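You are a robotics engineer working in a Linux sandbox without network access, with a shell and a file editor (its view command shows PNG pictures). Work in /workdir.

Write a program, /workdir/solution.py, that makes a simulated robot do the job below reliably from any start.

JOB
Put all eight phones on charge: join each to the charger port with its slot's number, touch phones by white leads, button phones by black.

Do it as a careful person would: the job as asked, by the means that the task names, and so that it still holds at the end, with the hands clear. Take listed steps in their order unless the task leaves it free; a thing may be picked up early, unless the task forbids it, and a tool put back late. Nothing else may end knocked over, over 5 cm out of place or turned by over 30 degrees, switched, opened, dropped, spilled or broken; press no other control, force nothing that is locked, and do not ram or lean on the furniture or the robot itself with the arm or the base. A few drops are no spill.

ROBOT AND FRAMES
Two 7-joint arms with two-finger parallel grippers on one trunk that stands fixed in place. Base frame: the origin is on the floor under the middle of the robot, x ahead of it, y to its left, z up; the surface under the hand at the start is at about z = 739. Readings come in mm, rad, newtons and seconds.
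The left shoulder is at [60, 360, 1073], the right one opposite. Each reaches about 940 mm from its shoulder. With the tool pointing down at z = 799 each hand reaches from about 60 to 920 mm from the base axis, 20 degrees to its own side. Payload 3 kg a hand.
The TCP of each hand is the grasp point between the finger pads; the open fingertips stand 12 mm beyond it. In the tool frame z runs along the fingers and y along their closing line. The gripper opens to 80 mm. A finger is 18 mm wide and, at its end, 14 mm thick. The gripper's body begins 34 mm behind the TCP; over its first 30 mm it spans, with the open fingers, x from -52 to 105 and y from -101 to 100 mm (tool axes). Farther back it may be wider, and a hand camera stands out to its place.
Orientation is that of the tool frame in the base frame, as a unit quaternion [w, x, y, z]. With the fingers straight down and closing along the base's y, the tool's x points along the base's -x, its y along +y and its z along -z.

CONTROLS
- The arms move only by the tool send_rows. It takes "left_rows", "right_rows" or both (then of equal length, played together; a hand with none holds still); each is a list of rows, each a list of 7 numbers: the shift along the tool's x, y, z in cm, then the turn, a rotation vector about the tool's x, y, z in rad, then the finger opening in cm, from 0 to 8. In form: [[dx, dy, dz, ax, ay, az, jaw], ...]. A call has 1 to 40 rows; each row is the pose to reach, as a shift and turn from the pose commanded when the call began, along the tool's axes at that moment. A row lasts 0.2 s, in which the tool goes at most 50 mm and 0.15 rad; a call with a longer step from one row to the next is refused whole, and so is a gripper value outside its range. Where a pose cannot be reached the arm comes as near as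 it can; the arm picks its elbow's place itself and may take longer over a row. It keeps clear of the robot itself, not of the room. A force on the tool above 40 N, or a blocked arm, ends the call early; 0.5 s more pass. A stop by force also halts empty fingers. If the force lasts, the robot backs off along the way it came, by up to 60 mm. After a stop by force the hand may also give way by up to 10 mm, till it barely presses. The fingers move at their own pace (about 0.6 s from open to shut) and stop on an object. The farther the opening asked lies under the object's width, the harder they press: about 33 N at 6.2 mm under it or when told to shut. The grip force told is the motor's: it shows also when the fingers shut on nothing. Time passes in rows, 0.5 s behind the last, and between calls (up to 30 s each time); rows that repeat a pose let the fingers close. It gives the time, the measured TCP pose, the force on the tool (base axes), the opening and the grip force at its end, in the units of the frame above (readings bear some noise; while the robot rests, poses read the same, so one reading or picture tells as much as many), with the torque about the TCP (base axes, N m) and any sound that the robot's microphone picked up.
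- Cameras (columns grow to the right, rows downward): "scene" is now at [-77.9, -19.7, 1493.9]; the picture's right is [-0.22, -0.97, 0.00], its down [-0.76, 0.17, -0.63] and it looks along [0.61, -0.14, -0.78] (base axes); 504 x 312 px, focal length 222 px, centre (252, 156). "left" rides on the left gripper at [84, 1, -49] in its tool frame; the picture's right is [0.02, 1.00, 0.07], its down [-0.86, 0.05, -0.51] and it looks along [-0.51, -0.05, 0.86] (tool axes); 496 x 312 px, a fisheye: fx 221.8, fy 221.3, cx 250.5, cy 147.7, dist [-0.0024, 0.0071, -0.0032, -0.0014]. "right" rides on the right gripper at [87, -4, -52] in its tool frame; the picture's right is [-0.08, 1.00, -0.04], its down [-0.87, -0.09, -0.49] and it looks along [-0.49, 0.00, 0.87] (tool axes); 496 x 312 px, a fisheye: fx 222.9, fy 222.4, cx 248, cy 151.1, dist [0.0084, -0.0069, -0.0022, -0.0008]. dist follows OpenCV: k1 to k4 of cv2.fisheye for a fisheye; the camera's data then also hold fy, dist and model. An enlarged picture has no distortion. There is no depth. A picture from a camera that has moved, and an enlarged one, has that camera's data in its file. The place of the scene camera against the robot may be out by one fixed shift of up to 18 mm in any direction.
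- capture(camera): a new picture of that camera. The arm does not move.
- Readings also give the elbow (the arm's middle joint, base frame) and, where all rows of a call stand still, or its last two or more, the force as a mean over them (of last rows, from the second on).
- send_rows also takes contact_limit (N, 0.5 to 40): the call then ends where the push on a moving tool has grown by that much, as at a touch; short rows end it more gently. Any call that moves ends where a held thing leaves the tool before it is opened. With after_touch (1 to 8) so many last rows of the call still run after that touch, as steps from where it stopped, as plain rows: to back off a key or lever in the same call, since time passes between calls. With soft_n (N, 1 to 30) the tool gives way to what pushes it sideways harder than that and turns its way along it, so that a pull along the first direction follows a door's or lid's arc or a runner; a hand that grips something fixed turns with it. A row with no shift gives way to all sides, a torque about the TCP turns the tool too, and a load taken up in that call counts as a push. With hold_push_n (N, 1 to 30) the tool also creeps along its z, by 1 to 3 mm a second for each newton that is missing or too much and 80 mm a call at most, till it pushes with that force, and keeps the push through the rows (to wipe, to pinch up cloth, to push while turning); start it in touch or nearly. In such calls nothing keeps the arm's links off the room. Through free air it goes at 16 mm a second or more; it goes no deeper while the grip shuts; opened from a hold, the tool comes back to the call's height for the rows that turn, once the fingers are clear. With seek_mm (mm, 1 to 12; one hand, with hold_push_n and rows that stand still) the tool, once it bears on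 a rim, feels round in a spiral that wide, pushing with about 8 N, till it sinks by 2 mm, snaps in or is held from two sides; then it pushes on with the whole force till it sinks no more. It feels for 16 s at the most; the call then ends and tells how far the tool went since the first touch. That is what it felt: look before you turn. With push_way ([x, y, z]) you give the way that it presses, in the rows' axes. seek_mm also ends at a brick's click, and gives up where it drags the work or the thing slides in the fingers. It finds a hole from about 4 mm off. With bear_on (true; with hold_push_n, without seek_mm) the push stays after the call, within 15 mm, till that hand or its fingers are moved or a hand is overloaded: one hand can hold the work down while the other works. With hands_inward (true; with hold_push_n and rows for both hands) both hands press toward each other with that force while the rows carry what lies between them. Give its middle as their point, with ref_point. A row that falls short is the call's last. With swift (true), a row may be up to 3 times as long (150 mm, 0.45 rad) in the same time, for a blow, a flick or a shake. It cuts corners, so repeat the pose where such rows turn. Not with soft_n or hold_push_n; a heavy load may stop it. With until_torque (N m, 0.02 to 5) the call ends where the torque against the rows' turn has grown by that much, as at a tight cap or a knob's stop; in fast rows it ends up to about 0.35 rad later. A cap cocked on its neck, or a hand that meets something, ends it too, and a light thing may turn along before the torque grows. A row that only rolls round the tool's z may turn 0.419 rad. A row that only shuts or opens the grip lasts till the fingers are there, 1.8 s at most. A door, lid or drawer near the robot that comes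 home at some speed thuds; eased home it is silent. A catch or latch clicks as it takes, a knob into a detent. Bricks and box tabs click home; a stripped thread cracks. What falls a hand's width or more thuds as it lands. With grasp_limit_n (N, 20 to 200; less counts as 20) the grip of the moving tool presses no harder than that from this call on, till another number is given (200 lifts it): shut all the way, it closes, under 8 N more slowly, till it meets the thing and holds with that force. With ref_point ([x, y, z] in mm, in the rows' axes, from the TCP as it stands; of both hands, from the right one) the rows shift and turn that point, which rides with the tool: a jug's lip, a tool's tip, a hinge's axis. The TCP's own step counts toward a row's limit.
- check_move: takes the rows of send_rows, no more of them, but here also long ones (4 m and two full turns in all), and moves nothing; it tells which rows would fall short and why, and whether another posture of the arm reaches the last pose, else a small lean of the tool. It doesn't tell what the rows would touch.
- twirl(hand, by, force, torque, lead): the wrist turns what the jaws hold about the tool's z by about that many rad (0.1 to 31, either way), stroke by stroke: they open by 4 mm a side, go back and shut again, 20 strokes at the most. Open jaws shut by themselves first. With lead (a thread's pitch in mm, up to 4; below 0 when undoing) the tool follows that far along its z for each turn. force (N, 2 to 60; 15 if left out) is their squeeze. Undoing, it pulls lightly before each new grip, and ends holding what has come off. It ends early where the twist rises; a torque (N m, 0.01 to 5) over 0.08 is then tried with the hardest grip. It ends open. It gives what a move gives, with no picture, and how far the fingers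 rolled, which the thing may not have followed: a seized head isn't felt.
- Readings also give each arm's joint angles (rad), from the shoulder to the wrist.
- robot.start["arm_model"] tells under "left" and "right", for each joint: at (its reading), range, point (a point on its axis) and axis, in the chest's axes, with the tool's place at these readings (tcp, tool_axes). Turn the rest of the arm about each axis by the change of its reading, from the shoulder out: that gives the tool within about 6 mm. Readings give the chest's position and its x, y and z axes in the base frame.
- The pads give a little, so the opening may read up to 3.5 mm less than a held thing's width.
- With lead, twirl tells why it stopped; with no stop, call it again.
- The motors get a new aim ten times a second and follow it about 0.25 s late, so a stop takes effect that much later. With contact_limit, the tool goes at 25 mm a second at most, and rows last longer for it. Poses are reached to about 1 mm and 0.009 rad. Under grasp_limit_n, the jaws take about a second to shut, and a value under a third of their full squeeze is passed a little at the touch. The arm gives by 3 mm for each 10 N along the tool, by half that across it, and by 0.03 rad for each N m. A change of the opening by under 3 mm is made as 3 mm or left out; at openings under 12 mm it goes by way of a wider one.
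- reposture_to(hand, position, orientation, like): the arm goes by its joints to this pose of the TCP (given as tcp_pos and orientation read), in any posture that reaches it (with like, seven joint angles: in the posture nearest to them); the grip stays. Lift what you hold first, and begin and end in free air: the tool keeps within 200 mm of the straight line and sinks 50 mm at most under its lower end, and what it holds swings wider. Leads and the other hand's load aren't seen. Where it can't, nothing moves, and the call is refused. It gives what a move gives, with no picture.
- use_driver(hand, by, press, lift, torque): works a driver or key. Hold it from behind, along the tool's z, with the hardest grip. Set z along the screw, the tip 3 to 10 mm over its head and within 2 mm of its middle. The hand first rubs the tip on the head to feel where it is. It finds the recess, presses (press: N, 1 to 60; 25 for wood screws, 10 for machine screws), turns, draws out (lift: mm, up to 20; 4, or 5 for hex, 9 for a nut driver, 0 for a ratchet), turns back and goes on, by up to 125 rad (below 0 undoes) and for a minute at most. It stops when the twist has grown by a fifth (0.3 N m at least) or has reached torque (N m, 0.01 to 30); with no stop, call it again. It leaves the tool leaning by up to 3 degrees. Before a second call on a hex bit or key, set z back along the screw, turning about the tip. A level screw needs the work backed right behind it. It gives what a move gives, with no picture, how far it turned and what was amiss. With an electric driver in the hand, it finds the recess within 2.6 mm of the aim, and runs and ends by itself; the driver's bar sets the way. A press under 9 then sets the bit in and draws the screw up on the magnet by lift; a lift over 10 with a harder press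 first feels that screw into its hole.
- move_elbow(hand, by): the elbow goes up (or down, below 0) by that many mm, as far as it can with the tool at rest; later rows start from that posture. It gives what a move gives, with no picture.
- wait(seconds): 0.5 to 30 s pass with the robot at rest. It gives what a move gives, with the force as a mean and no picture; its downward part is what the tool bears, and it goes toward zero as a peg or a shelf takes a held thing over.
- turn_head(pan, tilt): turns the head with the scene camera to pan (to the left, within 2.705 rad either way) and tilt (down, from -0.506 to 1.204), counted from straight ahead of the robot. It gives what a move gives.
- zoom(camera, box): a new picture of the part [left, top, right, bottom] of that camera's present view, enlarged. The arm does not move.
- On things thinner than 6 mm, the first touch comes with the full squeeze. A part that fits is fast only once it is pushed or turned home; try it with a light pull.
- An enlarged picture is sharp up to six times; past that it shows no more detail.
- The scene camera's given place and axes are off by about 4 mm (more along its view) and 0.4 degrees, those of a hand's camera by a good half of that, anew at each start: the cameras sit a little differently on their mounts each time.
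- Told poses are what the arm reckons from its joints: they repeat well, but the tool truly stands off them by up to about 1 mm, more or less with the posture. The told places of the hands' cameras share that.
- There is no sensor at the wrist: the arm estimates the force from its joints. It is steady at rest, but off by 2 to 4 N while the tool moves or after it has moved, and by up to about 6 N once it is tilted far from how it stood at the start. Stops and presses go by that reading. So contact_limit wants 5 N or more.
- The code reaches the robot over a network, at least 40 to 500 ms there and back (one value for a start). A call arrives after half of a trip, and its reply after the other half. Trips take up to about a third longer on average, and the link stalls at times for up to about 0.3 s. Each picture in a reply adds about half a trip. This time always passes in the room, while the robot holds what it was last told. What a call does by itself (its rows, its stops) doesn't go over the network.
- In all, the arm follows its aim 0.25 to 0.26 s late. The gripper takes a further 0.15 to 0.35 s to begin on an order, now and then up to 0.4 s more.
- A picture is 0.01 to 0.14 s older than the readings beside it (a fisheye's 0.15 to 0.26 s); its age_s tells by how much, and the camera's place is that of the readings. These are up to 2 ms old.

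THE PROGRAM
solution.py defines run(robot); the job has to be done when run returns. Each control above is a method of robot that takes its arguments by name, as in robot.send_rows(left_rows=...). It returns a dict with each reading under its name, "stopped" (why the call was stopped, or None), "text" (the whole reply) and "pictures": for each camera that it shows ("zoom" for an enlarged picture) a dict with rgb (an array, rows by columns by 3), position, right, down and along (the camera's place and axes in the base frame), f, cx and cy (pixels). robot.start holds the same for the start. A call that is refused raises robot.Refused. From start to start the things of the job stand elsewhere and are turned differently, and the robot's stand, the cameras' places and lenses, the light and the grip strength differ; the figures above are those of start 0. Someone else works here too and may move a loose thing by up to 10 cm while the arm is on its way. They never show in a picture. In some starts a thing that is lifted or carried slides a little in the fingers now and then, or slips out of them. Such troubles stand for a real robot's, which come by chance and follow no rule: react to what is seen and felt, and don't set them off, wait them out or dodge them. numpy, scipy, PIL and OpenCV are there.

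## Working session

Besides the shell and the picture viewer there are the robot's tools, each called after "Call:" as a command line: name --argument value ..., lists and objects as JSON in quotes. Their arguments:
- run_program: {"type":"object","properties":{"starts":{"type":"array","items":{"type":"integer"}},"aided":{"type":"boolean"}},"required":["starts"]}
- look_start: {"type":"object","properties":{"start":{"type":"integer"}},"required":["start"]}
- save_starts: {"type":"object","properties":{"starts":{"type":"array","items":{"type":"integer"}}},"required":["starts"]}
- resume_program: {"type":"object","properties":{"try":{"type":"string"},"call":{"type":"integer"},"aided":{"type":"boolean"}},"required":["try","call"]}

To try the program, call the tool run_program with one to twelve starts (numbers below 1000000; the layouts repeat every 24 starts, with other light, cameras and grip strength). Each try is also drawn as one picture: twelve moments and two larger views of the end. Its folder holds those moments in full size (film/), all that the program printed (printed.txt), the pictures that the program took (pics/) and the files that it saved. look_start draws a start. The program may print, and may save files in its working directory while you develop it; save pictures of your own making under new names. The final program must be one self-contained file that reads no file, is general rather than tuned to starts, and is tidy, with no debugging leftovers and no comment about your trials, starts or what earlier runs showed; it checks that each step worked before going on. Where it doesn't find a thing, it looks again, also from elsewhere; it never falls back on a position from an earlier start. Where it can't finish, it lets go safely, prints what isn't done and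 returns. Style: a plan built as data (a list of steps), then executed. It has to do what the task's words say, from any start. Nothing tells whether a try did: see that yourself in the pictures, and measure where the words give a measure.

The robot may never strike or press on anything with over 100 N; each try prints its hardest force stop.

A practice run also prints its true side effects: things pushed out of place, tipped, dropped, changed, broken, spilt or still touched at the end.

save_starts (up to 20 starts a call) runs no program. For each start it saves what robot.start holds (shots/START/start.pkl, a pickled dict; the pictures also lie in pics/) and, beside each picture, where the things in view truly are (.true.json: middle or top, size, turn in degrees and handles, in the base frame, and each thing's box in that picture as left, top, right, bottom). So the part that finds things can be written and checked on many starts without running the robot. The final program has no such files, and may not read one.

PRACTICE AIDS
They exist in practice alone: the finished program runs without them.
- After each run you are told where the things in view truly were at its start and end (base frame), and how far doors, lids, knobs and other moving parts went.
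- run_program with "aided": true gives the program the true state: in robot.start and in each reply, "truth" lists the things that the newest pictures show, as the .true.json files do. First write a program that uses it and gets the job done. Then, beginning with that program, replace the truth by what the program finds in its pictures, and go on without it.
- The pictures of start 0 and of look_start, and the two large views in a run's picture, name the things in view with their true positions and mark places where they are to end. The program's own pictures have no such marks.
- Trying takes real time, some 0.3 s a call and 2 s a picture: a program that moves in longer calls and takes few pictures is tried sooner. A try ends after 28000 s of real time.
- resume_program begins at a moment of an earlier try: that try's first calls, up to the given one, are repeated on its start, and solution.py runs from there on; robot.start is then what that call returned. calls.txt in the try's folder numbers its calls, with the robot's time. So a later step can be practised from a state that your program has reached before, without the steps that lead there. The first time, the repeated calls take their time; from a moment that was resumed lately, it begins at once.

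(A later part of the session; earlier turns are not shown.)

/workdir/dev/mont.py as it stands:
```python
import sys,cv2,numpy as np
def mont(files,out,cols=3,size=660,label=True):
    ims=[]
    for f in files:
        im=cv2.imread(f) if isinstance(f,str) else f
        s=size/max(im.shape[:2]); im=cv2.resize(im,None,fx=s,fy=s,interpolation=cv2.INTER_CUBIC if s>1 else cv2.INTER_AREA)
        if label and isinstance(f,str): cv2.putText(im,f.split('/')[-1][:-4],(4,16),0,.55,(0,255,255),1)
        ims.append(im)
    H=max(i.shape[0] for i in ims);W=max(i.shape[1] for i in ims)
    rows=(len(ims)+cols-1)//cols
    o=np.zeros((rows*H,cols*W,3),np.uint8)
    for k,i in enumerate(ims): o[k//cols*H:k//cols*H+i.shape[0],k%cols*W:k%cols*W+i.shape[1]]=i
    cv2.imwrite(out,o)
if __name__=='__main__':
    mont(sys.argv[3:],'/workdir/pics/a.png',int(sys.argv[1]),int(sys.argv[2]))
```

```bash
cd /workdir && cat parts/70_handle.py
```

```text
# ---------------------------------------------------------------- handling a plug

LEAN = np.radians(50)   # of the fingers over a lying plug; a quarter turn less stands it upright
GRIP_BACK = 18.0
PUSH = 27.0
UPRIGHT = np.column_stack([-EZ, -EY, -EX])
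PROBES = [(0, 0), (1.5, 0), (-1.5, 0), (3, 0), (-3, 0), (0, 1.3), (0, -1.3), (4.5, 0), (-4.5, 0)]


def finger_drop(tool):
    """How far the fingers reach under the TCP."""
    return 12 * abs(tool[2, 2]) + 9 * abs(tool[2, 0])


def raised(pose, height):
    return pose[0] + height * EZ, pose[1]


def plug_edges(kind, eyes):
    """A plug's outlines (n, m, 2, 3) as seen from the eyes (n, 3), all in its own frame."""
    def extreme(width, thick, radius, way):
        return np.sign(way) * vec(0, width / 2 - radius, thick / 2 - radius) + radius * way

    toward = unit(eyes * (0, 1, 1))
    aside = np.cross(toward, EX)
    body, pin = (kind.width, kind.thick, BODY_ROUND), (kind.pin_width, kind.pin_thick, kind.pin_round)
    ridge = extreme(*body, toward) - BODY_ROUND * toward - BODY * EX
    root = toward * np.sum(extreme(*pin, toward) * toward, 1, keepdims=True)
    edges = []
    for way in (aside, -aside):
        side, pin_side = extreme(*body, way), extreme(*pin, way)
        edges += [(side - x * EX, side - (x + 5) * EX) for x in (2, 7, 12, 17)]
        edges += [(pin_side + x * EX, pin_side + (x + kind.pin / 3) * EX) for x in (0.6, 0.6 + kind.pin / 3)]
        edges += [(kind.pin * EX, kind.pin * EX + 0.6 * pin_side), (root, root + 0.8 * pin_side),
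                  (ridge, side - BODY_ROUND * way - BODY * EX),
                  (2.65 * way - (BODY + 2) * EX, 2.3 * way - (BODY + SLEEVE - 1) * EX)]
    return np.moveaxis(np.array(edges), 2, 0)


def fit_plug(views, kind, pose, limits):
    """The plug's pose near a given one, and how well it shows.

    The limits are shifts along its axes and turns about them, counted at the place where it is gripped.
    """
    def poses(values):
        axes = pose[1] @ turn(values[:, 3:] * (0, 1, 1)) @ turn(values[:, 3:] * (1, 0, 0))
        return pose[0] + (values[:, :3] - GRIP_BACK * EX) @ pose[1].T + GRIP_BACK * axes[..., 0], axes

    def outline(view, values):
        places, axes = poses(values)
        eyes = ((view.place - places)[:, None] @ axes)[:, 0]
        return places[:, None, None] + plug_edges(kind, eyes) @ np.swapaxes(axes, 1, 2)[:, None]

    values, score = fit_outline(views, outline, limits, limits[:2].max())
    found = tuple(part[0] for part in poses(values[None]))
    note("fit", views[0].picture["call"], kind.width, score, values[:3], np.degrees(values[3:]))  # dev
    keep(f"fit{views[0].picture['call']}", (*views, kind.width, found, pose, limits))  # dev
    return found, score


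def look_closer(arm, plug):
    """Correct the place of the plug that lies under the hand."""
    pose, score = fit_plug(arm.look(plug.at(-8), 34), plug.kind,
                           (plug.place, turn(EZ * plug.yaw)), vec(6, 6, 0, 0, 0, 0.15))
    if score < 0.3:
        raise Setback("the plug is not where it was")
    plug.place, plug.yaw = pose[0], rotvec_of(pose[1])[2]


def touch_bench(arm, pose):
    """Bring the open fingers down till they rest on something; returns how far above the pose."""
    if not arm.follow([raised(pose, 20), raised(pose, 6)], pace=10):
        raise Setback("the fingers met something above the bench")
    arm.follow([raised(pose, -6)], pace=1.0, contact_limit=6)
    note("touch", arm.measured()[0][2] - pose[0][2], arm.force)  # dev
    return arm.measured()[0][2] - pose[0][2]


def close_on(arm, width):
    arm.glide(jaw=0, rest=2)
    note("closed", width, arm.opening, arm.reading("finger_force"))  # dev
    check_grip(arm, width)


def check_grip(arm, width):
    if abs(arm.opening + 0.8 - width) > 1.2:
        raise Setback("the fingers do not hold what they should")


def carry(arm, poses, width, **options):
    if not arm.follow(poses, **options):
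        raise Setback("the hand was stopped with the lead")
    if np.linalg.norm(arm.force) > 8: note("FORCE", arm.force)  # dev
    check_grip(arm, width)


def grasp_pose(plug):
    tool = attitude(plug.yaw, LEAN)
    return vec(*plug.at(-GRIP_BACK)[:2], finger_drop(tool)), tool


def relative(pose, hand):
    return (pose[0] - hand[0]) @ hand[1], hand[1].T @ pose[1]


def pick(arm, plug):
    """From above the plug, take it with leaning fingers; returns its pose in the tool frame."""
    arm.follow([raised(grasp_pose(plug), 25)], jaw=plug.kind.width + 8)
    look_closer(arm, plug)
    grasp = grasp_pose(plug)
    floor = touch_bench(arm, grasp)
    arm.follow([raised(grasp, floor + 0.6)])
    close_on(arm, plug.kind.width)
    on_cord = floor > 2
    lying = (plug.place + (floor - 3.3 * on_cord) * EZ, turn(EZ * plug.yaw))
    place, axes = relative(lying, arm.measured())
    measure_held(arm, plug.kind, (place * (1, 0, 1), axes))  # dev
    return place * (1, 0, 1), axes


def measure_held(arm, kind, held):
    """Look how the plug sits in the fingers now."""
    check_grip(arm, kind.width)
    expected = nested(arm.measured(), held)
    view = arm.look(expected[0] - (BODY - kind.pin) / 2 * expected[1][:, 0], 24)
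    fit_plug(view, kind, expected, vec(5, 2, 4, 0, 0.2, 0.02))  # dev
    pose, score = fit_plug(view, kind, expected, vec(5, 2, 0, 0, 0, 0.02))
    return relative((pose[0], expected[1]), arm.measured())


def poised(mouth, kind, held, depth=0.0):
    """The tool's pose that has the plug upright with its tip that deep in the mouth."""
    tool = UPRIGHT @ held[1].T
    return mouth + (kind.pin - depth) * EZ - tool @ held[0], tool


def push_on(arm, unloaded, most, travel):
    """Push down step by step, with at most that force; True once the plug snaps home."""
    for _ in range(int(travel / 2.5)):
        if "heard: snap" in arm.reply["text"] or arm.force[2] - unloaded > most:
            break
        if not arm.glide(arm.position - 2.5 * EZ, pace=1.5):
            break
        note("  push", arm.measured()[0] - arm.position, arm.measured()[0][2], arm.force, arm.opening)  # dev
    return "heard: snap" in arm.reply["text"]


def seat(arm, mouth, kind, held):
    """From just above the mouth, feel the held plug in and push it till it snaps home."""
    arm.follow([poised(mouth, kind, held, -2.5)], pace=2)
    lag = (arm.measured()[0] - arm.position) * (1, 1, 0)
    for probe in PROBES:
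        aim = mouth + vec(*probe, 0) - lag
        arm.follow([poised(aim, kind, held, -2.5)], pace=2)
        unloaded = arm.force[2]
        arm.follow([poised(aim, kind, held, 6)], pace=1.5)
        sunk = poised(aim, kind, held)[0][2] - arm.measured()[0][2]
        note("  probe", probe, sunk, arm.force)  # dev
        if sunk > 1.4 and push_on(arm, unloaded, PUSH, kind.pin + 12):
            note("SEATED", kind.width, probe, poised(aim, kind, held)[0][2] - arm.measured()[0][2], arm.force[2] - unloaded)  # dev
            return
        arm.glide(vec(*arm.position[:2], arm.measured()[0][2]), pace=3)
        held = measure_held(arm, kind, held)
        sunk = poised(aim, kind, held)[0][2] - arm.measured()[0][2]
        note("  no snap, sunk", sunk)  # dev
        if sunk > 0.55 * kind.pin:
            return press_home(arm, mouth + (kind.pin - sunk + BODY) * EZ - lag, kind)
        arm.follow([poised(aim, kind, held, -2.5 - sunk)], pace=2)
        if arm.position[2] - finger_drop(arm.tool) < mouth[2] + 2.5 + sunk + 0.6 * kind.pin:
            break
    raise Setback("the plug does not go in")


def press_home(arm, back, kind):
    """Press on the back of a plug that stands part of the way in."""
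    note("PRESS HOME", back)  # dev
    arm.glide(arm.position + 0.7 * EY, jaw=kind.width + 2.6, rest=2)
    above = back + vec(-0.8, 0, finger_drop(arm.tool) + 2)
    arm.glide(vec(*arm.position[:2], above[2]), above, pace=5)
    arm.glide(jaw=6.2, rest=3)
    snapped = push_on(arm, arm.force[2], 31, kind.pin + 14)
    arm.glide(above, pace=5)
    if not snapped:
        raise Setback("the plug does not snap home")


def let_go(arm, kind):
    """Open the fingers a little and draw them off the seated plug, away from its neighbour."""
    arm.glide(arm.measured()[0])
    arm.glide(arm.position + 0.7 * EY, jaw=kind.width + 2.6, rest=2)
    arm.glide(arm.position + vec(-16, 0, 2), pace=8)


def back_out(arm, poses):
    """Go back along the poses and let go where the lead was taken."""
    track = in_steps(poses[1:-1], 10, 0.1)
    here = np.argmin([np.linalg.norm(place - arm.position) for place, _ in track])
    holding = arm.jaw == 0 and arm.opening > 1.5
    note("BACK OUT", here, holding)  # dev
    lowest = poses[1][0][2] + (3 if holding else 50)
    way = [pose for pose in track[here::-1] if pose[0][2] > lowest]
    if way:
        arm.follow([*way[::2], way[-1]])
    arm.glide(jaw=max(arm.opening + 8, 24), rest=2)
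    arm.glide(vec(*arm.position[:2], max(arm.position[2], 110)))


def choose(arms, variants, boxes=FIXTURES):
    """The first of the variants (lists of poses) that an arm can follow, with the arm best at it."""
    for poses in variants:
        options = {arm: arm.postures(poses, boxes) for arm in arms}
        able = [arm for arm in arms if options[arm]]
        note("options", {arm.name: [round(float(c), 1) for c, _ in options[arm][:3]] for arm in arms})  # dev
        if able:
            arm = min(able, key=lambda arm: options[arm][0][0])
            return arm, poses, options[arm]
    return None
```

```bash
cd /workdir && cat parts/80_job.py
```

```text
# ---------------------------------------------------------------- moving a lead on the bench

LANE_END = 405.0
SPRING = 0.6   # by this angle the bend in a lead's middle turns its plugs off the line between them


@dataclass
class Hold:
    """A place to take a lead, so far behind a plug; yaw is the way toward that plug's tip."""
    behind: float
    centre: np.ndarray
    yaw: float
    width: float
    camera_side: float
    lift: float
    litter: float

    def pose(self, centre, turned=0.0):
        tool = attitude(self.camera_side + turned, self.lift)
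        return vec(*(centre - 5 * tool[:, 2])[:2], finger_drop(tool)), tool


def holds_on(chart, plug, cord):
    """The places where the hand has room to take the lead, the best first."""
    holds, cord = [], cord[4:]
    for flip, lift in ((0, 0), (np.pi, 0), (0, LEAN), (np.pi, -0.3)):
        half = plug.kind.width / 2
        litter = chart.littered(plug.at(-11), plug.yaw, (-10, 11), (half + 3.5, half + 19))
        holds.append(Hold(0, plug.at(-11), plug.yaw, 2 * half, plug.yaw + flip, lift, litter))
    for i in range(4, 60, 3):
        yaw = np.arctan2(*(cord[i - 2] - cord[i + 2])[1::-1])
        if chart.read(chart.clutter, cord[i - 2:i + 3]).min() > 0.5:
            for skew in (0, 0.5, -0.5):
                litter = chart.littered(cord[i], yaw + skew, (-10, 11), (6 + 10 * abs(skew), 26))
                holds += [Hold(21 + 4 * i, cord[i], yaw + skew, 3.2, yaw + skew + flip, 0, litter)
                          for flip in (0, np.pi) if litter < 10]
    roomy = [hold for hold in holds if hand_gap(hold.pose(hold.centre)) > 5]
    return sorted(roomy, key=lambda hold: hold.behind + min(hold.litter, 50))


def crowding(chart, cord, spot):
    """How much of other leads lies around a spot."""
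    return chart.littered(spot, np.pi / 2, (-25, 26), (0.5, 36), cord)


def clear_spot(chart, cord, spots, wanted):
    return min(spots, key=lambda spot: np.linalg.norm(spot - wanted) + 0.6 * crowding(chart, cord, spot))


def lane_spots(xs, ys, lane):
    return grid(xs, lane * np.array(ys), [0]).reshape(-1, 3)


def end_spots(lane, ys):
    """Spots where leaning fingers have room for a phone plug that points outward."""
    ends = [Plug(CHARGER_PLUG, "", spot, lane * np.pi / 2, 1.0)
            for spot in lane_spots(np.arange(-120, -19, 10), ys, lane)]
    return [end.place for end in ends if end.place[0] < -115 or hand_gap(grasp_pose(end)) > 15]


def laid_plug(spot, lane, curl):
    """How a charger plug comes to lie that is put down on a spot; curl is the side its lead bends to."""
    yaw = curl * SPRING - lane * np.pi / 2
    return Plug(CHARGER_PLUG, "", spot + 15 * heading(yaw) + CHARGER_PLUG.thick / 2 * EZ, yaw, 1.0)


def laying_out(hold, lane, far_end, spot):
    """Ways to lift a lead clear and lay it along a lane, the held end toward the charger."""
    start, height = hold.pose(hold.centre), 440 - min(hold.behind, 160)
    above = vec(min(start[0][0], 180), np.sign(start[0][1]) * max(abs(start[0][1]), 280), height)
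    hang = vec(far_end[0], far_end[1] - 70 * lane, height)
    corners = [vec(-90, -200 * lane, height + 30), vec(-90, 200 * lane, height + 30)] * int(above[1] * lane < 0)
    behind_rack = start[0][0] > 150 and abs(start[0][1]) < 280
    least = wrapped(-lane * np.pi / 2 - hold.yaw)
    for tilt in (0, 0.35, 0.7):
        for turned in (least, least - np.copysign(2 * np.pi, least))[:1 + (abs(least) > 2)]:
            leaning = turn(EX * lane * tilt)
            tools = [leaning @ attitude(hold.camera_side + share * turned, 0) for share in (0, 0.5, 1)]
            end = hold.pose(spot + lane * min(hold.behind, 60) * EY, turned)
            yield [raised(start, 110), start, raised(start, 200 if behind_rack else 50),
                   (above, attitude(hold.camera_side, 0)), *[(corner, tools[0]) for corner in corners],
                   (((corners or [above])[-1] + hang) / 2, tools[1]), (hang, tools[2]),
                   (hang - 75 * EZ, tools[2]), raised(end, 50), end]


def shifting(hold, lane, spot):
    """Ways to lay the free end of a plugged lead on a spot in the lane, pointing outward."""
    start = hold.pose(hold.centre)
    turned = wrapped(lane * np.pi / 2 - hold.yaw)
    end = hold.pose(spot - lane * hold.behind * EY, turned)
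    yield [raised(start, 110), start, raised(start, 70),
           ((start[0] + end[0]) / 2 + 80 * EZ, attitude(hold.camera_side + turned / 2, 0)),
           raised(end, 50), end]


def move_lead(arms, plug, holds, ways):
    """Take the lead at the first hold that an arm can manage, and put it down another way."""
    for hold in holds[:16]:
        choice = choose(arms, ways(hold))
        if choice:
            break
    else:
        raise Setback("no hand has room to take the lead")
    arm, poses, options = choice
    note("move_lead", arm.name, plug.colour, plug.kind.width, plug.place, np.degrees(plug.yaw), "hold", hold.behind, hold.lift, hold.litter, "to", poses[-1][0])  # dev
    arm.travel(poses, WITH_CORDS, options)
    try:
        arm.follow([raised(poses[1], 30)], jaw=hold.width + (8 if hold.behind == 0 else 17))
        if hold.behind == 0:
            look_closer(arm, plug)
            hold.centre = plug.at(-11)
        grasp = hold.pose(hold.centre)
        rise = max(touch_bench(arm, grasp) + 0.7, 4.5 if hold.litter >= 10 else -9)
        arm.follow([raised(grasp, rise)])
        close_on(arm, hold.width)
        carry(arm, poses[2:-3], hold.width, pace=25, rest=3)
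        carry(arm, [*poses[-3:-1], raised(poses[-1], 14)], hold.width)
    except Setback:
        back_out(arm, poses)
        raise
    arm.follow([raised(poses[-1], rise + 2)], pace=5)
    arm.glide(jaw=hold.width + 12, rest=2)
    arm.glide(arm.position + 100 * EZ, pace=30)


def ready_spots(arms, port, lane, curl):
    """Spots in a lane from which an arm can take a charger plug to the port, with their costs."""
    costs = []
    for y in (-90, -30, 30, 90, 125, 155, 180):
        row = [spot for spot in lane_spots(np.arange(-70, -131, -10), [y], lane)
               if hand_gap(grasp_pose(laid_plug(spot, lane, curl))) > 14]
        if row and y > lane * port[1]:
            for spot in row[:1 if y < 100 else 5:2]:
                effort = min(arm.effort(carrying(laid_plug(spot, lane, curl), port)) for arm in arms)
                costs.append((effort + np.linalg.norm((spot - vec(-70, 130 * lane, 0)) / (250, 1500, 1)), spot))
                if effort > 1:
                    break
    note("ready_spots", lane, curl, [(round(float(c), 1), *s[:2].astype(int).tolist()) for c, s in costs])  # dev
    return costs


def lay_out(arms, chart, plug, cord, lane, spot):
    """Lay a loose lead open along a lane, with the given plug on the spot."""
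    reach = min(lane * spot[1] + 285, LANE_END)
    far_end = clear_spot(chart, cord, end_spots(lane, [reach]), vec(-70, lane * reach, 0))
    note("lay_out", spot, far_end)  # dev
    move_lead(arms, plug, holds_on(chart, plug, cord), lambda hold: laying_out(hold, lane, far_end, spot))


def shift_end(arms, chart, plug, lane, port):
    """Put the free end of a plugged lead where leaning fingers can take it."""
    cord, reach = chart.cord(plug), min(lane * port[1] + 320, 380)
    spot = clear_spot(chart, cord[:40], end_spots(lane, reach - vec(0, 25, 50, 75)), vec(-60, lane * reach, 0))
    move_lead(arms, plug, holds_on(chart, plug, cord), lambda hold: shifting(hold, lane, spot))


# ---------------------------------------------------------------- plugging in

# Where the plug's tip passes, counted from the mouth, and how much straighter the hand stands there.
TO_PORT = [(vec(-40, 12, 55), 0.35), (vec(-40, 2.5, 8), 0.14)]
TO_SOCKET = [(vec(-25, 0, 45), 0.44), (vec(-4, 0, 8), 0.0)]


def straightened(pose, shift, angle):
    return pose[0] + shift, turn(EY * angle) @ pose[1]


def carrying(plug, mouth):
    """The poses that take a lying plug and bring it upright into the mouth."""
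    grasp = grasp_pose(plug)
    end = poised(mouth, plug.kind, relative((plug.place, turn(EZ * plug.yaw)), grasp))
    entry, near = [straightened(end, *stop) for stop in (TO_PORT if plug.kind is CHARGER_PLUG else TO_SOCKET)]
    middle = vec(min(entry[0][0] - 25, -20), (grasp[0][1] + entry[0][1]) / 2, entry[0][2])
    halfway = attitude(plug.yaw + wrapped(np.pi - plug.yaw) / 2, 0)
    return [raised(grasp, 100), grasp, raised(grasp, 60), (middle, halfway), entry, near,
            raised(end, -plug.kind.pin)]


def plug_in(arm, plug, poses, mouth):
    """From above the plug, take it along the poses and seat it; returns the pose that held it there."""
    kind, views = plug.kind, []
    try:
        held = pick(arm, plug)
        for part in (poses[2:5], poses[5:6]):
            carry(arm, part, kind.width)
            views.append(arm.look(mouth, 20))
        held = measure_held(arm, kind, held)
        found, score = find_rim(views, mouth, kind.rim, 3.5, 3.5)
        note("mouth", arm.name, views[0].picture["call"], found - mouth, score, arm.joints)  # dev
        keep(f"mouth{views[0].picture['call']}", (*views, mouth, kind.width))  # dev
        mouth = found if score > 0.42 else mouth
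        if kind is CHARGER_PLUG:
            level = poised(mouth, kind, held, -2)
            carry(arm, [straightened(level, vec(-40, 2.5, 0), 0.14), straightened(level, 2.5 * EY, 0)],
                  kind.width, pace=6)
        seat(arm, mouth, kind, held)
    except Setback:
        back_out(arm, poses)
        raise
    let_go(arm, kind)
    arm.look(mouth + 12 * EZ, 40)  # dev
    here = arm.position, arm.tool
    arm.follow([straightened(here, vec(-14, 8, 45), 0.15), straightened(here, vec(-30, 20, 130), 0.5)])
    note("left it", arm.force)  # dev
    return poised(mouth, kind, held, kind.pin)


def unplug(arm, seated, poses):
    """Pull a charger plug from its port and put it back where it was taken."""
    before = straightened(seated, vec(-16, 0.7, 2), 0)
    way = [straightened(before, vec(-30, 20, 130), 0.5), straightened(before, vec(-24, 0, 10), 0.14), before]
    arm.travel([*way, raised(seated, 3), *poses[5:0:-1]], WITH_CORDS, arm.postures([*way, *poses[5:0:-1]]))
    try:
        arm.follow(way, jaw=CHARGER_PLUG.width + 2.6)
        arm.glide(seated[0] + vec(1.5, 0.7, 0), pace=3)
        arm.glide(seated[0] + vec(1.5, 0, 0))
        close_on(arm, CHARGER_PLUG.width)
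        carry(arm, [raised(seated, 22)], CHARGER_PLUG.width, pace=2)
    finally:
        back_out(arm, poses)


# ---------------------------------------------------------------- the job

class Job:
    def __init__(self, robot):
        self.robot = robot
        self.arms = left, right = Arm(robot, "left"), Arm(robot, "right")
        left.other, right.other = right, left
        self.arm_at = {1: left, -1: right}
        self.in_port = {}      # port number: side of the arm, pose and way by which its plug was seated
        self.in_phone = set()
        self.lanes = {}        # port number: side to which its lead was laid
        self.known_spots, self.tried_spots = {}, []
        self.other_ends = []   # where the other leads' phone plugs lay when the last lead was taken

    def clear_view(self):
        for arm in self.arms:
            if not arm.swing(PARKED):
                raise Setback(f"the {arm.name} arm can't be parked")

    def find_station(self):
        find_station(self.robot, self.arms)

    def calibrate(self, side):
        calibrate(self.arm_at[side])

    def charts(self, colour, sides, stands):
        """Charts from one stand after another, with their charger plugs and phone plugs."""
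        for side in sides:
            for stand in stands:
                try:
                    chart = survey(self.arm_at[side], stand)
                except Setback:
                    continue
                plugs = chart.plugs(colour)
                note("plugs", [(p.kind.width, *p.place[:2].round().astype(int).tolist(), round(np.degrees(p.yaw)), round(float(p.likeness), 2)) for p in plugs])  # dev
                yield (chart, [plug for plug in plugs if plug.kind is CHARGER_PLUG],
                       [plug for plug in plugs if plug.kind is not CHARGER_PLUG])

    def reach_for(self, chart, plug, mouth):
        """Bring an arm over a plug that it can take as it lies; returns the arm and its way on."""
        half = plug.kind.width / 2
        litter = chart.littered(plug.at(-GRIP_BACK), plug.yaw, (-5, 12), (half + 3.5, half + 19))
        note("takeable?", plug.kind.width, plug.place, np.degrees(plug.yaw), "litter", litter)  # dev
        choice = litter < 10 and choose(self.arms, [carrying(plug, mouth)])
        if not choice:
            return None, None
        arm, poses, options = choice
        arm.travel(poses, WITH_CORDS, options)
        return arm, poses

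    def loose_lead(self, colour, lane):
        """A chart with a plug of a loose lead, a charger plug if one shows."""
        stands = [OVER_SIDE, OVER_BACK] if colour == "white" else [OVER_LANE, OVER_BACK]
        seen = []
        for chart, chargers, ends in self.charts(colour, (lane, -lane), stands):
            plain = [plug for plug in chargers if plug.likeness > 0.82]
            if plain:
                return chart, min(plain, key=lambda plug: plug.place[0] + 2 * chart.littered(
                    plug.at(-11), plug.yaw, (-10, 11), (11.5, 27)))
            seen += [(chart, plug) for plug in chargers + ends]
        if not seen:
            raise Setback(f"no loose {colour} lead is to be seen")
        return max(seen, key=lambda sighting: sighting[1].likeness)

    def spots(self, number, lane, curl):
        if (number, lane, curl) not in self.known_spots:
            self.known_spots[number, lane, curl] = ready_spots(self.arms, PORTS[number], lane, curl)
        return self.known_spots[number, lane, curl]

    def plug_charger(self, number, usual_lane):
        colour, port = COLOURS[number], PORTS[number]
        detours = {usual_lane: 0, -usual_lane: 0.35}
        side = min(detours, key=lambda lane: detours[lane] + min(c for c, _ in self.spots(number, lane, lane)))
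        chart, plug = self.loose_lead(colour, side)
        for _ in range(3):
            cord = chart.cord(plug)
            curl = 1 if (cord[-1] - plug.place) @ heading(plug.yaw + np.pi / 2) > 0 else -1
            offers = [(cost + 0.7 * (lane != side) + crowding(chart, cord, spot) / 300
                       + 0.2 * self.tried_spots.count((number, *spot)), lane, spot)
                      for lane in detours for cost, spot in self.spots(number, lane, curl)]
            _, lane, spot = min(offers, key=lambda offer: offer[0])
            self.tried_spots.append((number, *spot))
            lay_out(self.arms, chart, plug, cord, lane, spot)
            chart, chargers, ends = next(self.charts(colour, [lane], [OVER_LANE, OVER_SIDE]))
            if not chargers:
                break
            plug = min(chargers, key=lambda plug: np.linalg.norm((plug.place - spot) * (2, 1, 1)))
            end = chart.partner(plug, ends)
            if np.linalg.norm(plug.place - spot) > 70 or end and lane * (end.place[1] - port[1]) < 255:
                continue
            arm, poses = self.reach_for(chart, plug, port)
            if arm:
                self.other_ends = [other.place for other in ends if end and other is not end]
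                self.in_port[number] = arm.side, plug_in(arm, plug, poses, port), poses
                self.lanes[number] = lane
                return
        raise Setback(f"no {colour} lead could be laid ready")

    def free_end(self, number):
        """A chart with the phone plug of the lead in that port, if it lies on the bench."""
        port, lane = PORTS[number], self.lanes[number]
        for chart, chargers, ends in self.charts(COLOURS[number], (lane, -lane), [OVER_LANE, OVER_SIDE]):
            taken = [chart.partner(plug, ends) for plug in chargers]
            free = [end for end in ends if end not in taken and np.linalg.norm(end.place - port) < CORD + 30
                    and all(np.linalg.norm(end.place - place) > 12 for place in self.other_ends)]
            merits = {end: end.likeness + 0.06 * unit(end.place - port) @ heading(end.yaw) for end in free}
            if free and max(merits.values()) > 0.8:
                return chart, max(free, key=merits.get)
        return None, None

    def plug_phone(self, number):
        for _ in range(4):
            chart, plug = self.free_end(number)
            if not plug:
                break
            arm, poses = self.reach_for(chart, plug, SOCKETS[number])
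            if arm:
                plug_in(arm, plug, poses, arm.sockets[number])
                self.in_phone.add(number)
                return
            shift_end(self.arms, chart, plug, self.lanes[number], PORTS[number])
        side, seated, poses = self.in_port[number]
        note("UNPLUG", number)  # dev
        unplug(self.arm_at[side], seated, poses)
        del self.in_port[number]
        raise Setback("the lead's free end could not be taken")

    def connect(self, number, lane):
        if number not in self.in_port:
            self.plug_charger(number, lane)
            snapshot(self, self.index)  # dev
        self.plug_phone(number)

    def inspect(self):
        for arm in self.arms:
            for stand in ((vec(0, arm.side * 60, 330), attitude(np.pi, -0.15)), (vec(-90, arm.side * 60, 270), attitude(np.pi, -0.45))):
                try:
                    arm.travel([stand], WITH_CORDS)
                except Setback:
                    continue
                keep(f"inspect{CALLS[0]}", tuple(arm.look(middle, radius) for middle, radius in [(vec(0, 0, 40), 130), (vec(128, 88, 160), 95), (vec(128, -88, 160), 95)]))  # dev

    def withdraw(self):
        for arm in self.arms:
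            arm.park()
        self.robot.zoom(camera="scene", box=[190, 90, 314, 190])  # dev


PLAN = [("clear_view",), ("find_station",), ("calibrate", 1), ("calibrate", -1),
        ("connect", 8, -1), ("connect", 7, -1), ("connect", 6, 1), ("connect", 5, 1),
        ("connect", 4, -1), ("connect", 3, -1), ("connect", 2, 1), ("connect", 1, 1),
        ("inspect",), ("withdraw",)]
TRIES = 4


def run(robot):
    robot, job, first = dev_start(robot)  # dev
    for job.index, (name, *arguments) in list(enumerate(PLAN))[first:]:
        for attempt in range(TRIES):
            note("STEP", name, *arguments)  # dev
            snapshot(job, job.index)  # dev
            try:
                getattr(job, name)(*arguments)
                break
            except Setback as setback:
                note("SETBACK", setback)  # dev
        else:
            print("Not done:", name, *arguments)
            return job.withdraw()
```

```bash
cd /workdir && cat dev/lib.py dev/reach.py dev/mk.py dev/sum.py dev/show.py; cat /tmp/t.py; ls; ls runs* 2>/dev/null | head -50
```

```text
import glob,sys,json,os,time,pickle
for _f in sorted(glob.glob('/workdir/parts/*.py')): exec(compile(open(_f).read(),_f,'exec'))
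sys.path.insert(0,'/workdir/dev')
from tri import load
from mont import mont
np.set_printoptions(precision=2,suppress=True,linewidth=170)
def save(img,name='a'): cv2.imwrite(f'/workdir/pics/{name}.png',np.clip(img,0,255).astype(np.uint8)[:,:,::-1])
def tile(ims,cols):
    H=max(i.shape[0] for i in ims);W=max(i.shape[1] for i in ims);rows=-(-len(ims)//cols)
    o=np.zeros((rows*(H+2),cols*(W+2),3),np.float32)
    for k,i in enumerate(ims): o[k//cols*(H+2):k//cols*(H+2)+i.shape[0],k%cols*(W+2):k%cols*(W+2)+i.shape[1]]=i
    return o
def picof(run,call):
    calls=[l.split() for l in open(f'{run}/calls.txt')]
    z=[int(c[0]) for c in calls if len(c)>3 and c[3]=='zoom']
    files=sorted(glob.glob(f'{run}/pics/*_zoom.png'),key=lambda f:int(os.path.basename(f).split('_')[0]))
    z=z[len(z)-len(files):]
    return load(files[z.index(call)][:-4])
def px(p,s=1): return (int(round((519-p[1])*s)),int(round((329-p[0])*s)))
def draw(chart,plugs=(),lines=(),layer=None):
    im=np.ascontiguousarray(np.clip((chart.image if layer is None else np.dstack([layer]*3))[::-1,::-1],0,255).astype(np.uint8))
    for l in lines:
        for p in l: cv2.circle(im,px(p),1,(0,255,255),-1)
    for p in plugs:
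        c=(255,0,0) if p.kind is CHARGER_PLUG else (0,255,0)
        cv2.line(im,px(p.at(-24)),px(p.at(0)),c,1);cv2.circle(im,px(p.at(p.kind.pin)),2,c,-1)
        cv2.putText(im,f'{p.likeness:.2f}',px(p.place+vec(12,20,0)),0,.4,c,1)
    return im
def charts(s,r='012'):
    run=f'runs/{r}_start{s}';d=pickle.load(open(run+'/frames.pkl','rb'))
    return {n:Chart([View(picof(run,k),d[n][0],d[n][1]) for k in d[n][2]]) for n in d}
KINDS={16:CHARGER_PLUG,12:PHONE_PLUGS['white'],10:PHONE_PLUGS['black'],9.5:PHONE_PLUGS['black'],12.4:PHONE_PLUGS['white']}
def asview(d):
    v=View.__new__(View); v.__dict__.update(d); v.blurred={}; return v
def overlay(v,edges,s=1,col=(0,255,0)):
    im=cv2.resize(np.ascontiguousarray(v.picture['rgb']),None,fx=s,fy=s,interpolation=cv2.INTER_CUBIC)
    for a,b in (v.pixels(edges)+.5)*s-.5: cv2.line(im,tuple(int(x*16) for x in a),tuple(int(x*16) for x in b),col,1,cv2.LINE_AA,4)
    return im
def fits(run):
    for f in sorted(glob.glob(run+'/fit*.pkl'),key=lambda f:int(f.split('fit')[-1][:-4])):
        d,w,pose=pickle.load(open(f,'rb'))[:3]; yield asview(d),KINDS[w],pose
class Mock:
    class Refused(Exception): pass
    def __init__(s,n):
        s.start=pickle.load(open(f'/workdir/shots/{n}/start.pkl','rb')); s.state=dict(s.start); s.n=0
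        s.link={h:Linkage(s.start['arm_model'][h],vec(*s.start['chest position']),BASE) for h in ('left','right')}
    def put(s,h,q):
        p,T=[a[0] for a in s.link[h].forward(np.array(q)[None])[:2]]
        s.state=dict(s.state,**{h+'_joint angles':list(q),h+'_tcp_pos':p,h+'_orientation':np.roll(Rotation.from_matrix(T).as_quat(),1)},stopped=None,text=''); s.n+=1; return s.state
    def reposture_to(s,hand,position,orientation,like): return s.put(hand,like)
    def send_rows(s,**k):
        h='left' if 'left_rows' in k else 'right'; q=np.array(s.state[h+'_joint angles'])[None]; p,T=[a[0] for a in s.link[h].forward(q)[:2]]; ok=True
        for r in np.array(k[h+'_rows']): q,g=s.link[h].inverse(q,p+T@r[:3]*10,T@turn(r[3:6]),5); ok&=g[0]
        r=s.put(h,q[0]); r['text']='' if ok else 'out of reach'; return r
def mock(n):
    r=Mock(n); L,R=Arm(r,'left'),Arm(r,'right'); L.other,R.other=R,L
    d=pickle.load(open(f'/workdir/runs/012_start{n}/frames.pkl','rb'))
    for a in (L,R): a.set_frame(d[a.name][0]); a.swing(PARKED)
    return L,R
def trace(run):
    out=[];f=open(f'/workdir/runs/{run}/trace.pkl','rb')
    while True:
        try: out.append(pickle.load(f))
        except EOFError: return out
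def state(run,call):
    import re
    n=max(k for k in (int(re.findall(r'state(\d+)',f)[0]) for f in glob.glob(f'/workdir/runs/{run}/state*.pkl')) if k<=call)
    return pickle.load(open(f'/workdir/runs/{run}/state{n}.pkl','rb'))
def mock_at(run,call):
    st=state(run,call); r=Mock.__new__(Mock); r.start=st['start']
    for p in r.start['pictures'].values(): p['rgb']=np.zeros(p['rgb'],np.uint8)
    r.n=0; r.link={h:Linkage(r.start['arm_model'][h],vec(*r.start['chest position']),BASE) for h in ('left','right')}
    r.state=[t[3] for t in trace(run) if t[0]<=call and 'left_tcp_pos' in t[3]][-1]
    job=Job(r); job.__dict__.update(st['job'])
    for a in job.arms: a.__dict__.update(st['arms'][a.name]); a.reply=r.state; a.set_frame(a.frame)
    return job
Mock.check_move=lambda s,**k: {'text':'all'}
KINDS[12.5]=PHONE_PLUGS['white']
def plug_over(v,kind,pose,s=1):
    e=plug_edges(kind,((v.place-pose[0])@pose[1])[None])[0]@pose[1].T+pose[0]; return overlay(v,e,s)
def oldfits(run):
    for f in sorted(glob.glob(f'/workdir/runs/{run}/fit*.pkl'),key=lambda f:int(f.split('fit')[-1][:-4])):
        d,w,found,pose,lim=pickle.load(open(f,'rb')); yield asview(d),KINDS[w],found,pose,lim
exec(open('/workdir/dev/lib.py').read())
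def job_of(s): 
    j=mock_at(f'017_start{s}',40)
    for a in j.arms: a.swing(PARKED)
    return j
def chainB(n,lane,xe,az,lift):
    port=PORTS[n]; plug=Plug(CHARGER_PLUG,'',vec(-100,0,4.5),np.pi,1); tail=carrying(plug,port)[4:]
    ye=min(lane*port[1]+325,400); side=-lane*az
    hang=vec(xe,lane*ye,430)+75*heading(side)
    T=attitude(side,lift)
    mid=(vec(-85,(hang[1]+tail[0][0][1])/2,230),attitude(-lane*(az+np.pi)/2,0))
    return [(hang,T),(hang-90*EZ,T),mid,*tail]
def chainB(n,lane,xe,az,lift):
    port=PORTS[n]; plug=Plug(CHARGER_PLUG,'',vec(-100,0,4.5),np.pi,1); tail=carrying(plug,port)[4:]
    ye=min(lane*port[1]+325,400); side=-lane*az
    hang=vec(xe,lane*ye,430)+75*heading(side)
    T=attitude(side,lift)
    mid=(vec(-60,(hang[1]+2*tail[0][0][1])/3,190),attitude(-lane*(az+np.pi)/2,lift/2))
    return [(hang,T),(hang-90*EZ,T),mid,*tail]
PLUGS=pickle.load(open('/workdir/dev/plugs.pkl','rb'))
def full(plug,n,lane,xe=-40):
    g=grasp_pose(plug); B=chainB(n,lane,xe,np.pi/2,LEAN)
    above=vec(np.clip(g[0][0],-60,150),g[0][1],330)
    return [raised(g,100),g,raised(g,50),(above,g[1]),*B]
"""mk.py [run call] [extra.py]: builds solution.py, with the state for a resume"""
import sys,glob,base64,re
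a=sys.argv[1:]
src=''.join(open(f).read() for f in sorted(glob.glob('/workdir/parts/*.py')))
if a and a[-1].endswith('.py'): src+='\n'+open(a.pop()).read()
if a:
    run,call=a[0],int(a[1])
    n=max(k for k in (int(re.findall(r'state(\d+)',f)[0]) for f in glob.glob(f'/workdir/runs/{run}/state*.pkl')) if k<=call)
    src=src.replace('RESUME = None',f'RESUME = ({call}, {base64.b64encode(open(f"/workdir/runs/{run}/state{n}.pkl","rb").read())!r})')
    print('state',n)
compile(src,'solution.py','exec')
open('/workdir/solution.py','w').write(src)
"""sum.py RUN [starts]: one compact line of events for each try"""
import sys,glob,re
for f in sorted(glob.glob(f'/workdir/runs/{sys.argv[1]}_start*/log.txt'),key=lambda f:int(re.findall(r'start(\d+)',f)[0])):
    s=re.findall(r'start(\d+)',f)[0]
    if sys.argv[2:] and s not in sys.argv[2:]: continue
    out=[];probes=0
    for l in open(f):
        m=re.match(r'\[(\d+) (\d+)s\] +(.*)',l)
        if not m: continue
        c,t,x=m.groups(); w=x.split()
        if x.startswith('STEP connect'): out.append(f'#{w[2]}@{c}')
        elif w[0]=='probe': probes+=1
        elif w[0]=='SEATED': out.append(('C' if w[1]=='16' else 'P')+(str(probes) if probes>1 else '')); probes=0
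        elif w[0]=='move_lead': out.append('m' if w[3]=='16' else 's')
        elif w[0]=='SETBACK': out.append(f'!{c}:'+' '.join(w[1:]).replace('the ','')[:26]); probes=0
        elif w[0] in('UNPLUG','PRESS','REFUSED','CANNOT','STOPPED','SHORT','FORCE','PULLED','MOVED','EMPTY'): out.append(f'{w[0]}@{c}')
    o=[]
    for e in out:
        if o and e[0]!='#' and '@' in e and o[-1].split('@')[0]==e.split('@')[0]: o[-1]+='+'
        else: o.append(e)
    print(s,f'({t}s):',' '.join(o))
"""show.py run cols size calls..."""
import sys,glob,os,cv2
sys.path.insert(0,'/workdir/dev')
from mont import mont
def fileof(run,call):
    run='/workdir/runs/'+run
    z=[int(c[0]) for c in (l.split() for l in open(f'{run}/calls.txt')) if len(c)>3 and c[3]=='zoom']
    files=sorted(glob.glob(f'{run}/pics/*_zoom.png'),key=lambda f:int(os.path.basename(f).split('_')[0]))
    z=z[len(z)-len(files):]
    k=min(range(len(z)),key=lambda i:abs(z[i]-call)); return files[k],z[k]
if __name__=='__main__':
    run=sys.argv[1]; ims=[]; size=int(sys.argv[3])
    for a in sys.argv[4:]:
        if '_' in a: run=a; continue
        if a[0]=='c': f,c=f'/workdir/runs/{run}/chart{int(a[1:]):04d}.png',a
        elif a=='end': f,c=sorted(glob.glob(f'/workdir/runs/{run}/film/*'))[-1],a
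        else: f,c=fileof(run,int(a))
        im=cv2.imread(f); s=size/max(im.shape[:2]); im=cv2.resize(im,None,fx=s,fy=s,interpolation=cv2.INTER_AREA if s<1 else cv2.INTER_CUBIC)
        cv2.putText(im,f'{run[9:]}:{c}',(4,16),0,.55,(0,255,255),1); ims.append(im)
    mont(ims,'/workdir/pics/a.png',int(sys.argv[2]),size)
exec(open('/workdir/dev/lib.py').read())
note=lambda *a:None
ims=[];first=True
for run in ('017_start3','017_start11','017_start2','017_start9'):
    log=open(f'runs/{run}/log.txt').read()
    for v,k,found,pose,lim in oldfits(run):
        if first: print({a:b for a,b in v.picture.items() if a!='rgb'},v.size); first=False
        c=v.picture['call']
        import re
        on=re.search(rf'\[{c-1} \d+s\] closed',log); air=re.search(rf'\[{c} \d+s\] mouth',log)
        if k is CHARGER_PLUG and (on or air):
            t=time.time(); P,s=fit_plug([v],k,pose,vec(5,2,3,0.03,.25,.05)); r=relative(P,pose)
            print(run[9:],c,'table' if on else 'air  ',round(s,2),'pivot',r[0]-18*r[1][:,0]+18*EX,'tip z %.2f'%(r[0]+9*r[1][:,0])[2],np.degrees(rotvec_of(r[1])).round(1),np.abs(LAST[:20]).round(1).reshape(2,10).max(0))
            ims.append(cv2.resize(plug_over(v,k,P),(380,380),interpolation=cv2.INTER_AREA))
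print(time.time()-t)
save(tile(ims[:4]+ims[12:16],4))
dev
parts
parts_017
pics
runs
shots
solution.py
start0
002_start1
003_start0
004_start0
005_start0
006_start0
007_start0
008_start0
010_start2
010_start3
011_start0
012_start1
012_start10
012_start11
012_start12
012_start2
012_start3
012_start4
012_start5
012_start6
012_start7
012_start8
012_start9
013_start1
013_start3
013_start9
014_start1
014_start3
014_start9
015_start3
016_start1
016_start3
016_start9
017_start0
017_start1
017_start10
017_start11
017_start2
017_start3
017_start4
017_start5
017_start6
017_start7
017_start8
017_start9
```

View /workdir/start0/pics/000_scene.png

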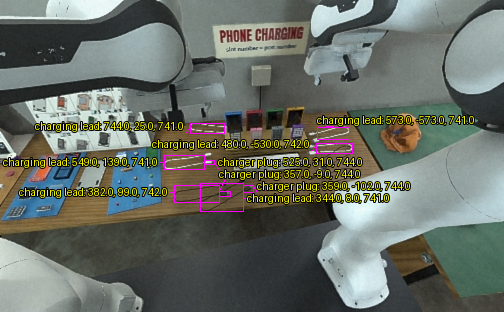

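```bash
cd /workdir && python dev/sum.py 017; ls runs/017_start3 | head -30; ls runs/017_start3/film; ls runs/017_start3/*.png | head -50
```

```text
0 (664s): #8@34 m m C s PRESS@193 !211:plug does not snap home #8@211 s CANNOT@244+ P #7@276 !292:no hand has room to take l #7@292 !308:no hand has room to take l #7@308 m CANNOT@326++ !328:right arm finds no way #7@328 m CANNOT@345++ !347:right arm finds no way
1 (371s): #8@35 m CANNOT@45 REFUSED@48 CANNOT@49+ REFUSED@57 CANNOT@58+ REFUSED@64 CANNOT@65 !65:right arm finds no way #8@65 m !158:plug does not go in #8@158 m m !195:fingers do not hold what t #8@195 m !212:fingers do not hold what t
2 (646s): #8@39 m C s !135:fingers do not hold what t #8@135 s s s s UNPLUG@223 !236:lead's free end could not  #8@236 m !347:plug does not go in #8@347 m PRESS@426 !442:plug does not snap home
3 (465s): #8@38 m C CANNOT@105 P #7@133 m C !211:fingers do not hold what t #7@211 !227:fingers do not hold what t #7@227 !243:fingers do not hold what t #7@243 !259:fingers do not hold what t
4 (464s): #8@34 m C s P #7@148 m CANNOT@157++++++++ !180:right arm finds no way #7@180 m CANNOT@190++++++++ !206:right arm finds no way #7@206 m CANNOT@216++++++++ !241:right arm finds no way #7@241 m CANNOT@251++++++++ !275:right arm finds no way
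5 (252s): #8@39 m C3 s !125:fingers do not hold what t #8@125 s !143:fingers do not hold what t #8@143 s !161:fingers do not hold what t #8@161 s !179:fingers do not hold what t
6 (284s): #8@39 m REFUSED@68 SHORT@69 REFUSED@70 SHORT@71 REFUSED@72 SHORT@73 REFUSED@74 SHORT@75 REFUSED@76 SHORT@77 REFUSED@78 SHORT@79 REFUSED@80 SHORT@81 REFUSED@82 SHORT@83 REFUSED@84 SHORT@85 !85:left arm finds no way #8@85 m m !123:fingers do not hold what t #8@123 !130:no hand has room to take l #8@130 !136:no hand has room to take l
7 (151s): #8@39 !45:no hand has room to take l #8@45 !51:no hand has room to take l #8@51 !57:no hand has room to take l #8@57 !63:no hand has room to take l
8 (618s): #8@39 m m CANNOT@72++ !74:right arm finds no way #8@74 REFUSED@75 m C s !154:plug is not where it was #8@154 s REFUSED@167 CANNOT@168 REFUSED@170 CANNOT@171 REFUSED@174 P2 #7@246 m !352:plug does not go in #7@352 REFUSED@353 m !376:plug is not where it was #7@376 m !397:plug is not where it was #7@397 m !417:plug is not where it was
9 (484s): #8@39 m C CANNOT@105 P #7@132 m C3 CANNOT@210 !220:fingers do not hold what t #7@220 !237:fingers do not hold what t #7@237 !253:fingers do not hold what t #7@253 !270:fingers do not hold what t
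10 (463s): #8@39 m !137:plug does not go in #8@137 REFUSED@138 m PRESS@193 !206:plug does not snap home #8@206 m !231:fingers do not hold what t #8@231 m !255:fingers do not hold what t
11 (1464s): #8@39 m PRESS@102 P4 #7@147 m m C6 CANNOT@270 P #6@299 m PRESS@356 s !407:fingers do not hold what t #6@407 !426:fingers do not hold what t #6@426 P #5@461 m PRESS@519 !549:fingers do not hold what t #5@549 P #4@584 m FORCE@603 PRESS@641 CANNOT@663 P4 #3@698 m m C2 s !819:fingers do not hold what t #3@819 !837:fingers do not hold what t #3@837 !855:fingers do not hold what t #3@855 !873:fingers do not hold what t
calls.txt
chart0044.png
chart0065.png
chart0104.png
chart0139.png
chart0160.png
chart0201.png
chart0217.png
chart0233.png
chart0249.png
film
film.png
fit109.pkl
fit114.pkl
fit119.pkl
fit144.pkl
fit167.pkl
fit172.pkl
fit177.pkl
fit205.pkl
fit221.pkl
fit237.pkl
fit253.pkl
fit49.pkl
fit72.pkl
fit77.pkl
fit82.pkl
log.txt
mouth116.pkl
mouth174.pkl
00_0s.png
01_18s.png
02_47s.png
03_95s.png
04_113s.png
05_139s.png
06_172s.png
07_204s.png
08_268s.png
09_322s.png
10_408s.png
11_471s.png
runs/017_start3/chart0044.png
runs/017_start3/chart0065.png
runs/017_start3/chart0104.png
runs/017_start3/chart0139.png
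runs/017_start3/chart0160.png
runs/017_start3/chart0201.png
runs/017_start3/chart0217.png
runs/017_start3/chart0233.png
runs/017_start3/chart0249.png
runs/017_start3/film.png
```

```bash
cd /workdir && python dev/show.py 017_start3 2 800 c44 c65 c104 c160 && ls runs/017_start11/film
```

```text
00_0s.png
01_38s.png
02_100s.png
03_166s.png
04_233s.png
05_344s.png
06_475s.png
07_662s.png
08_882s.png
09_1090s.png
10_1275s.png
11_1469s.png
```

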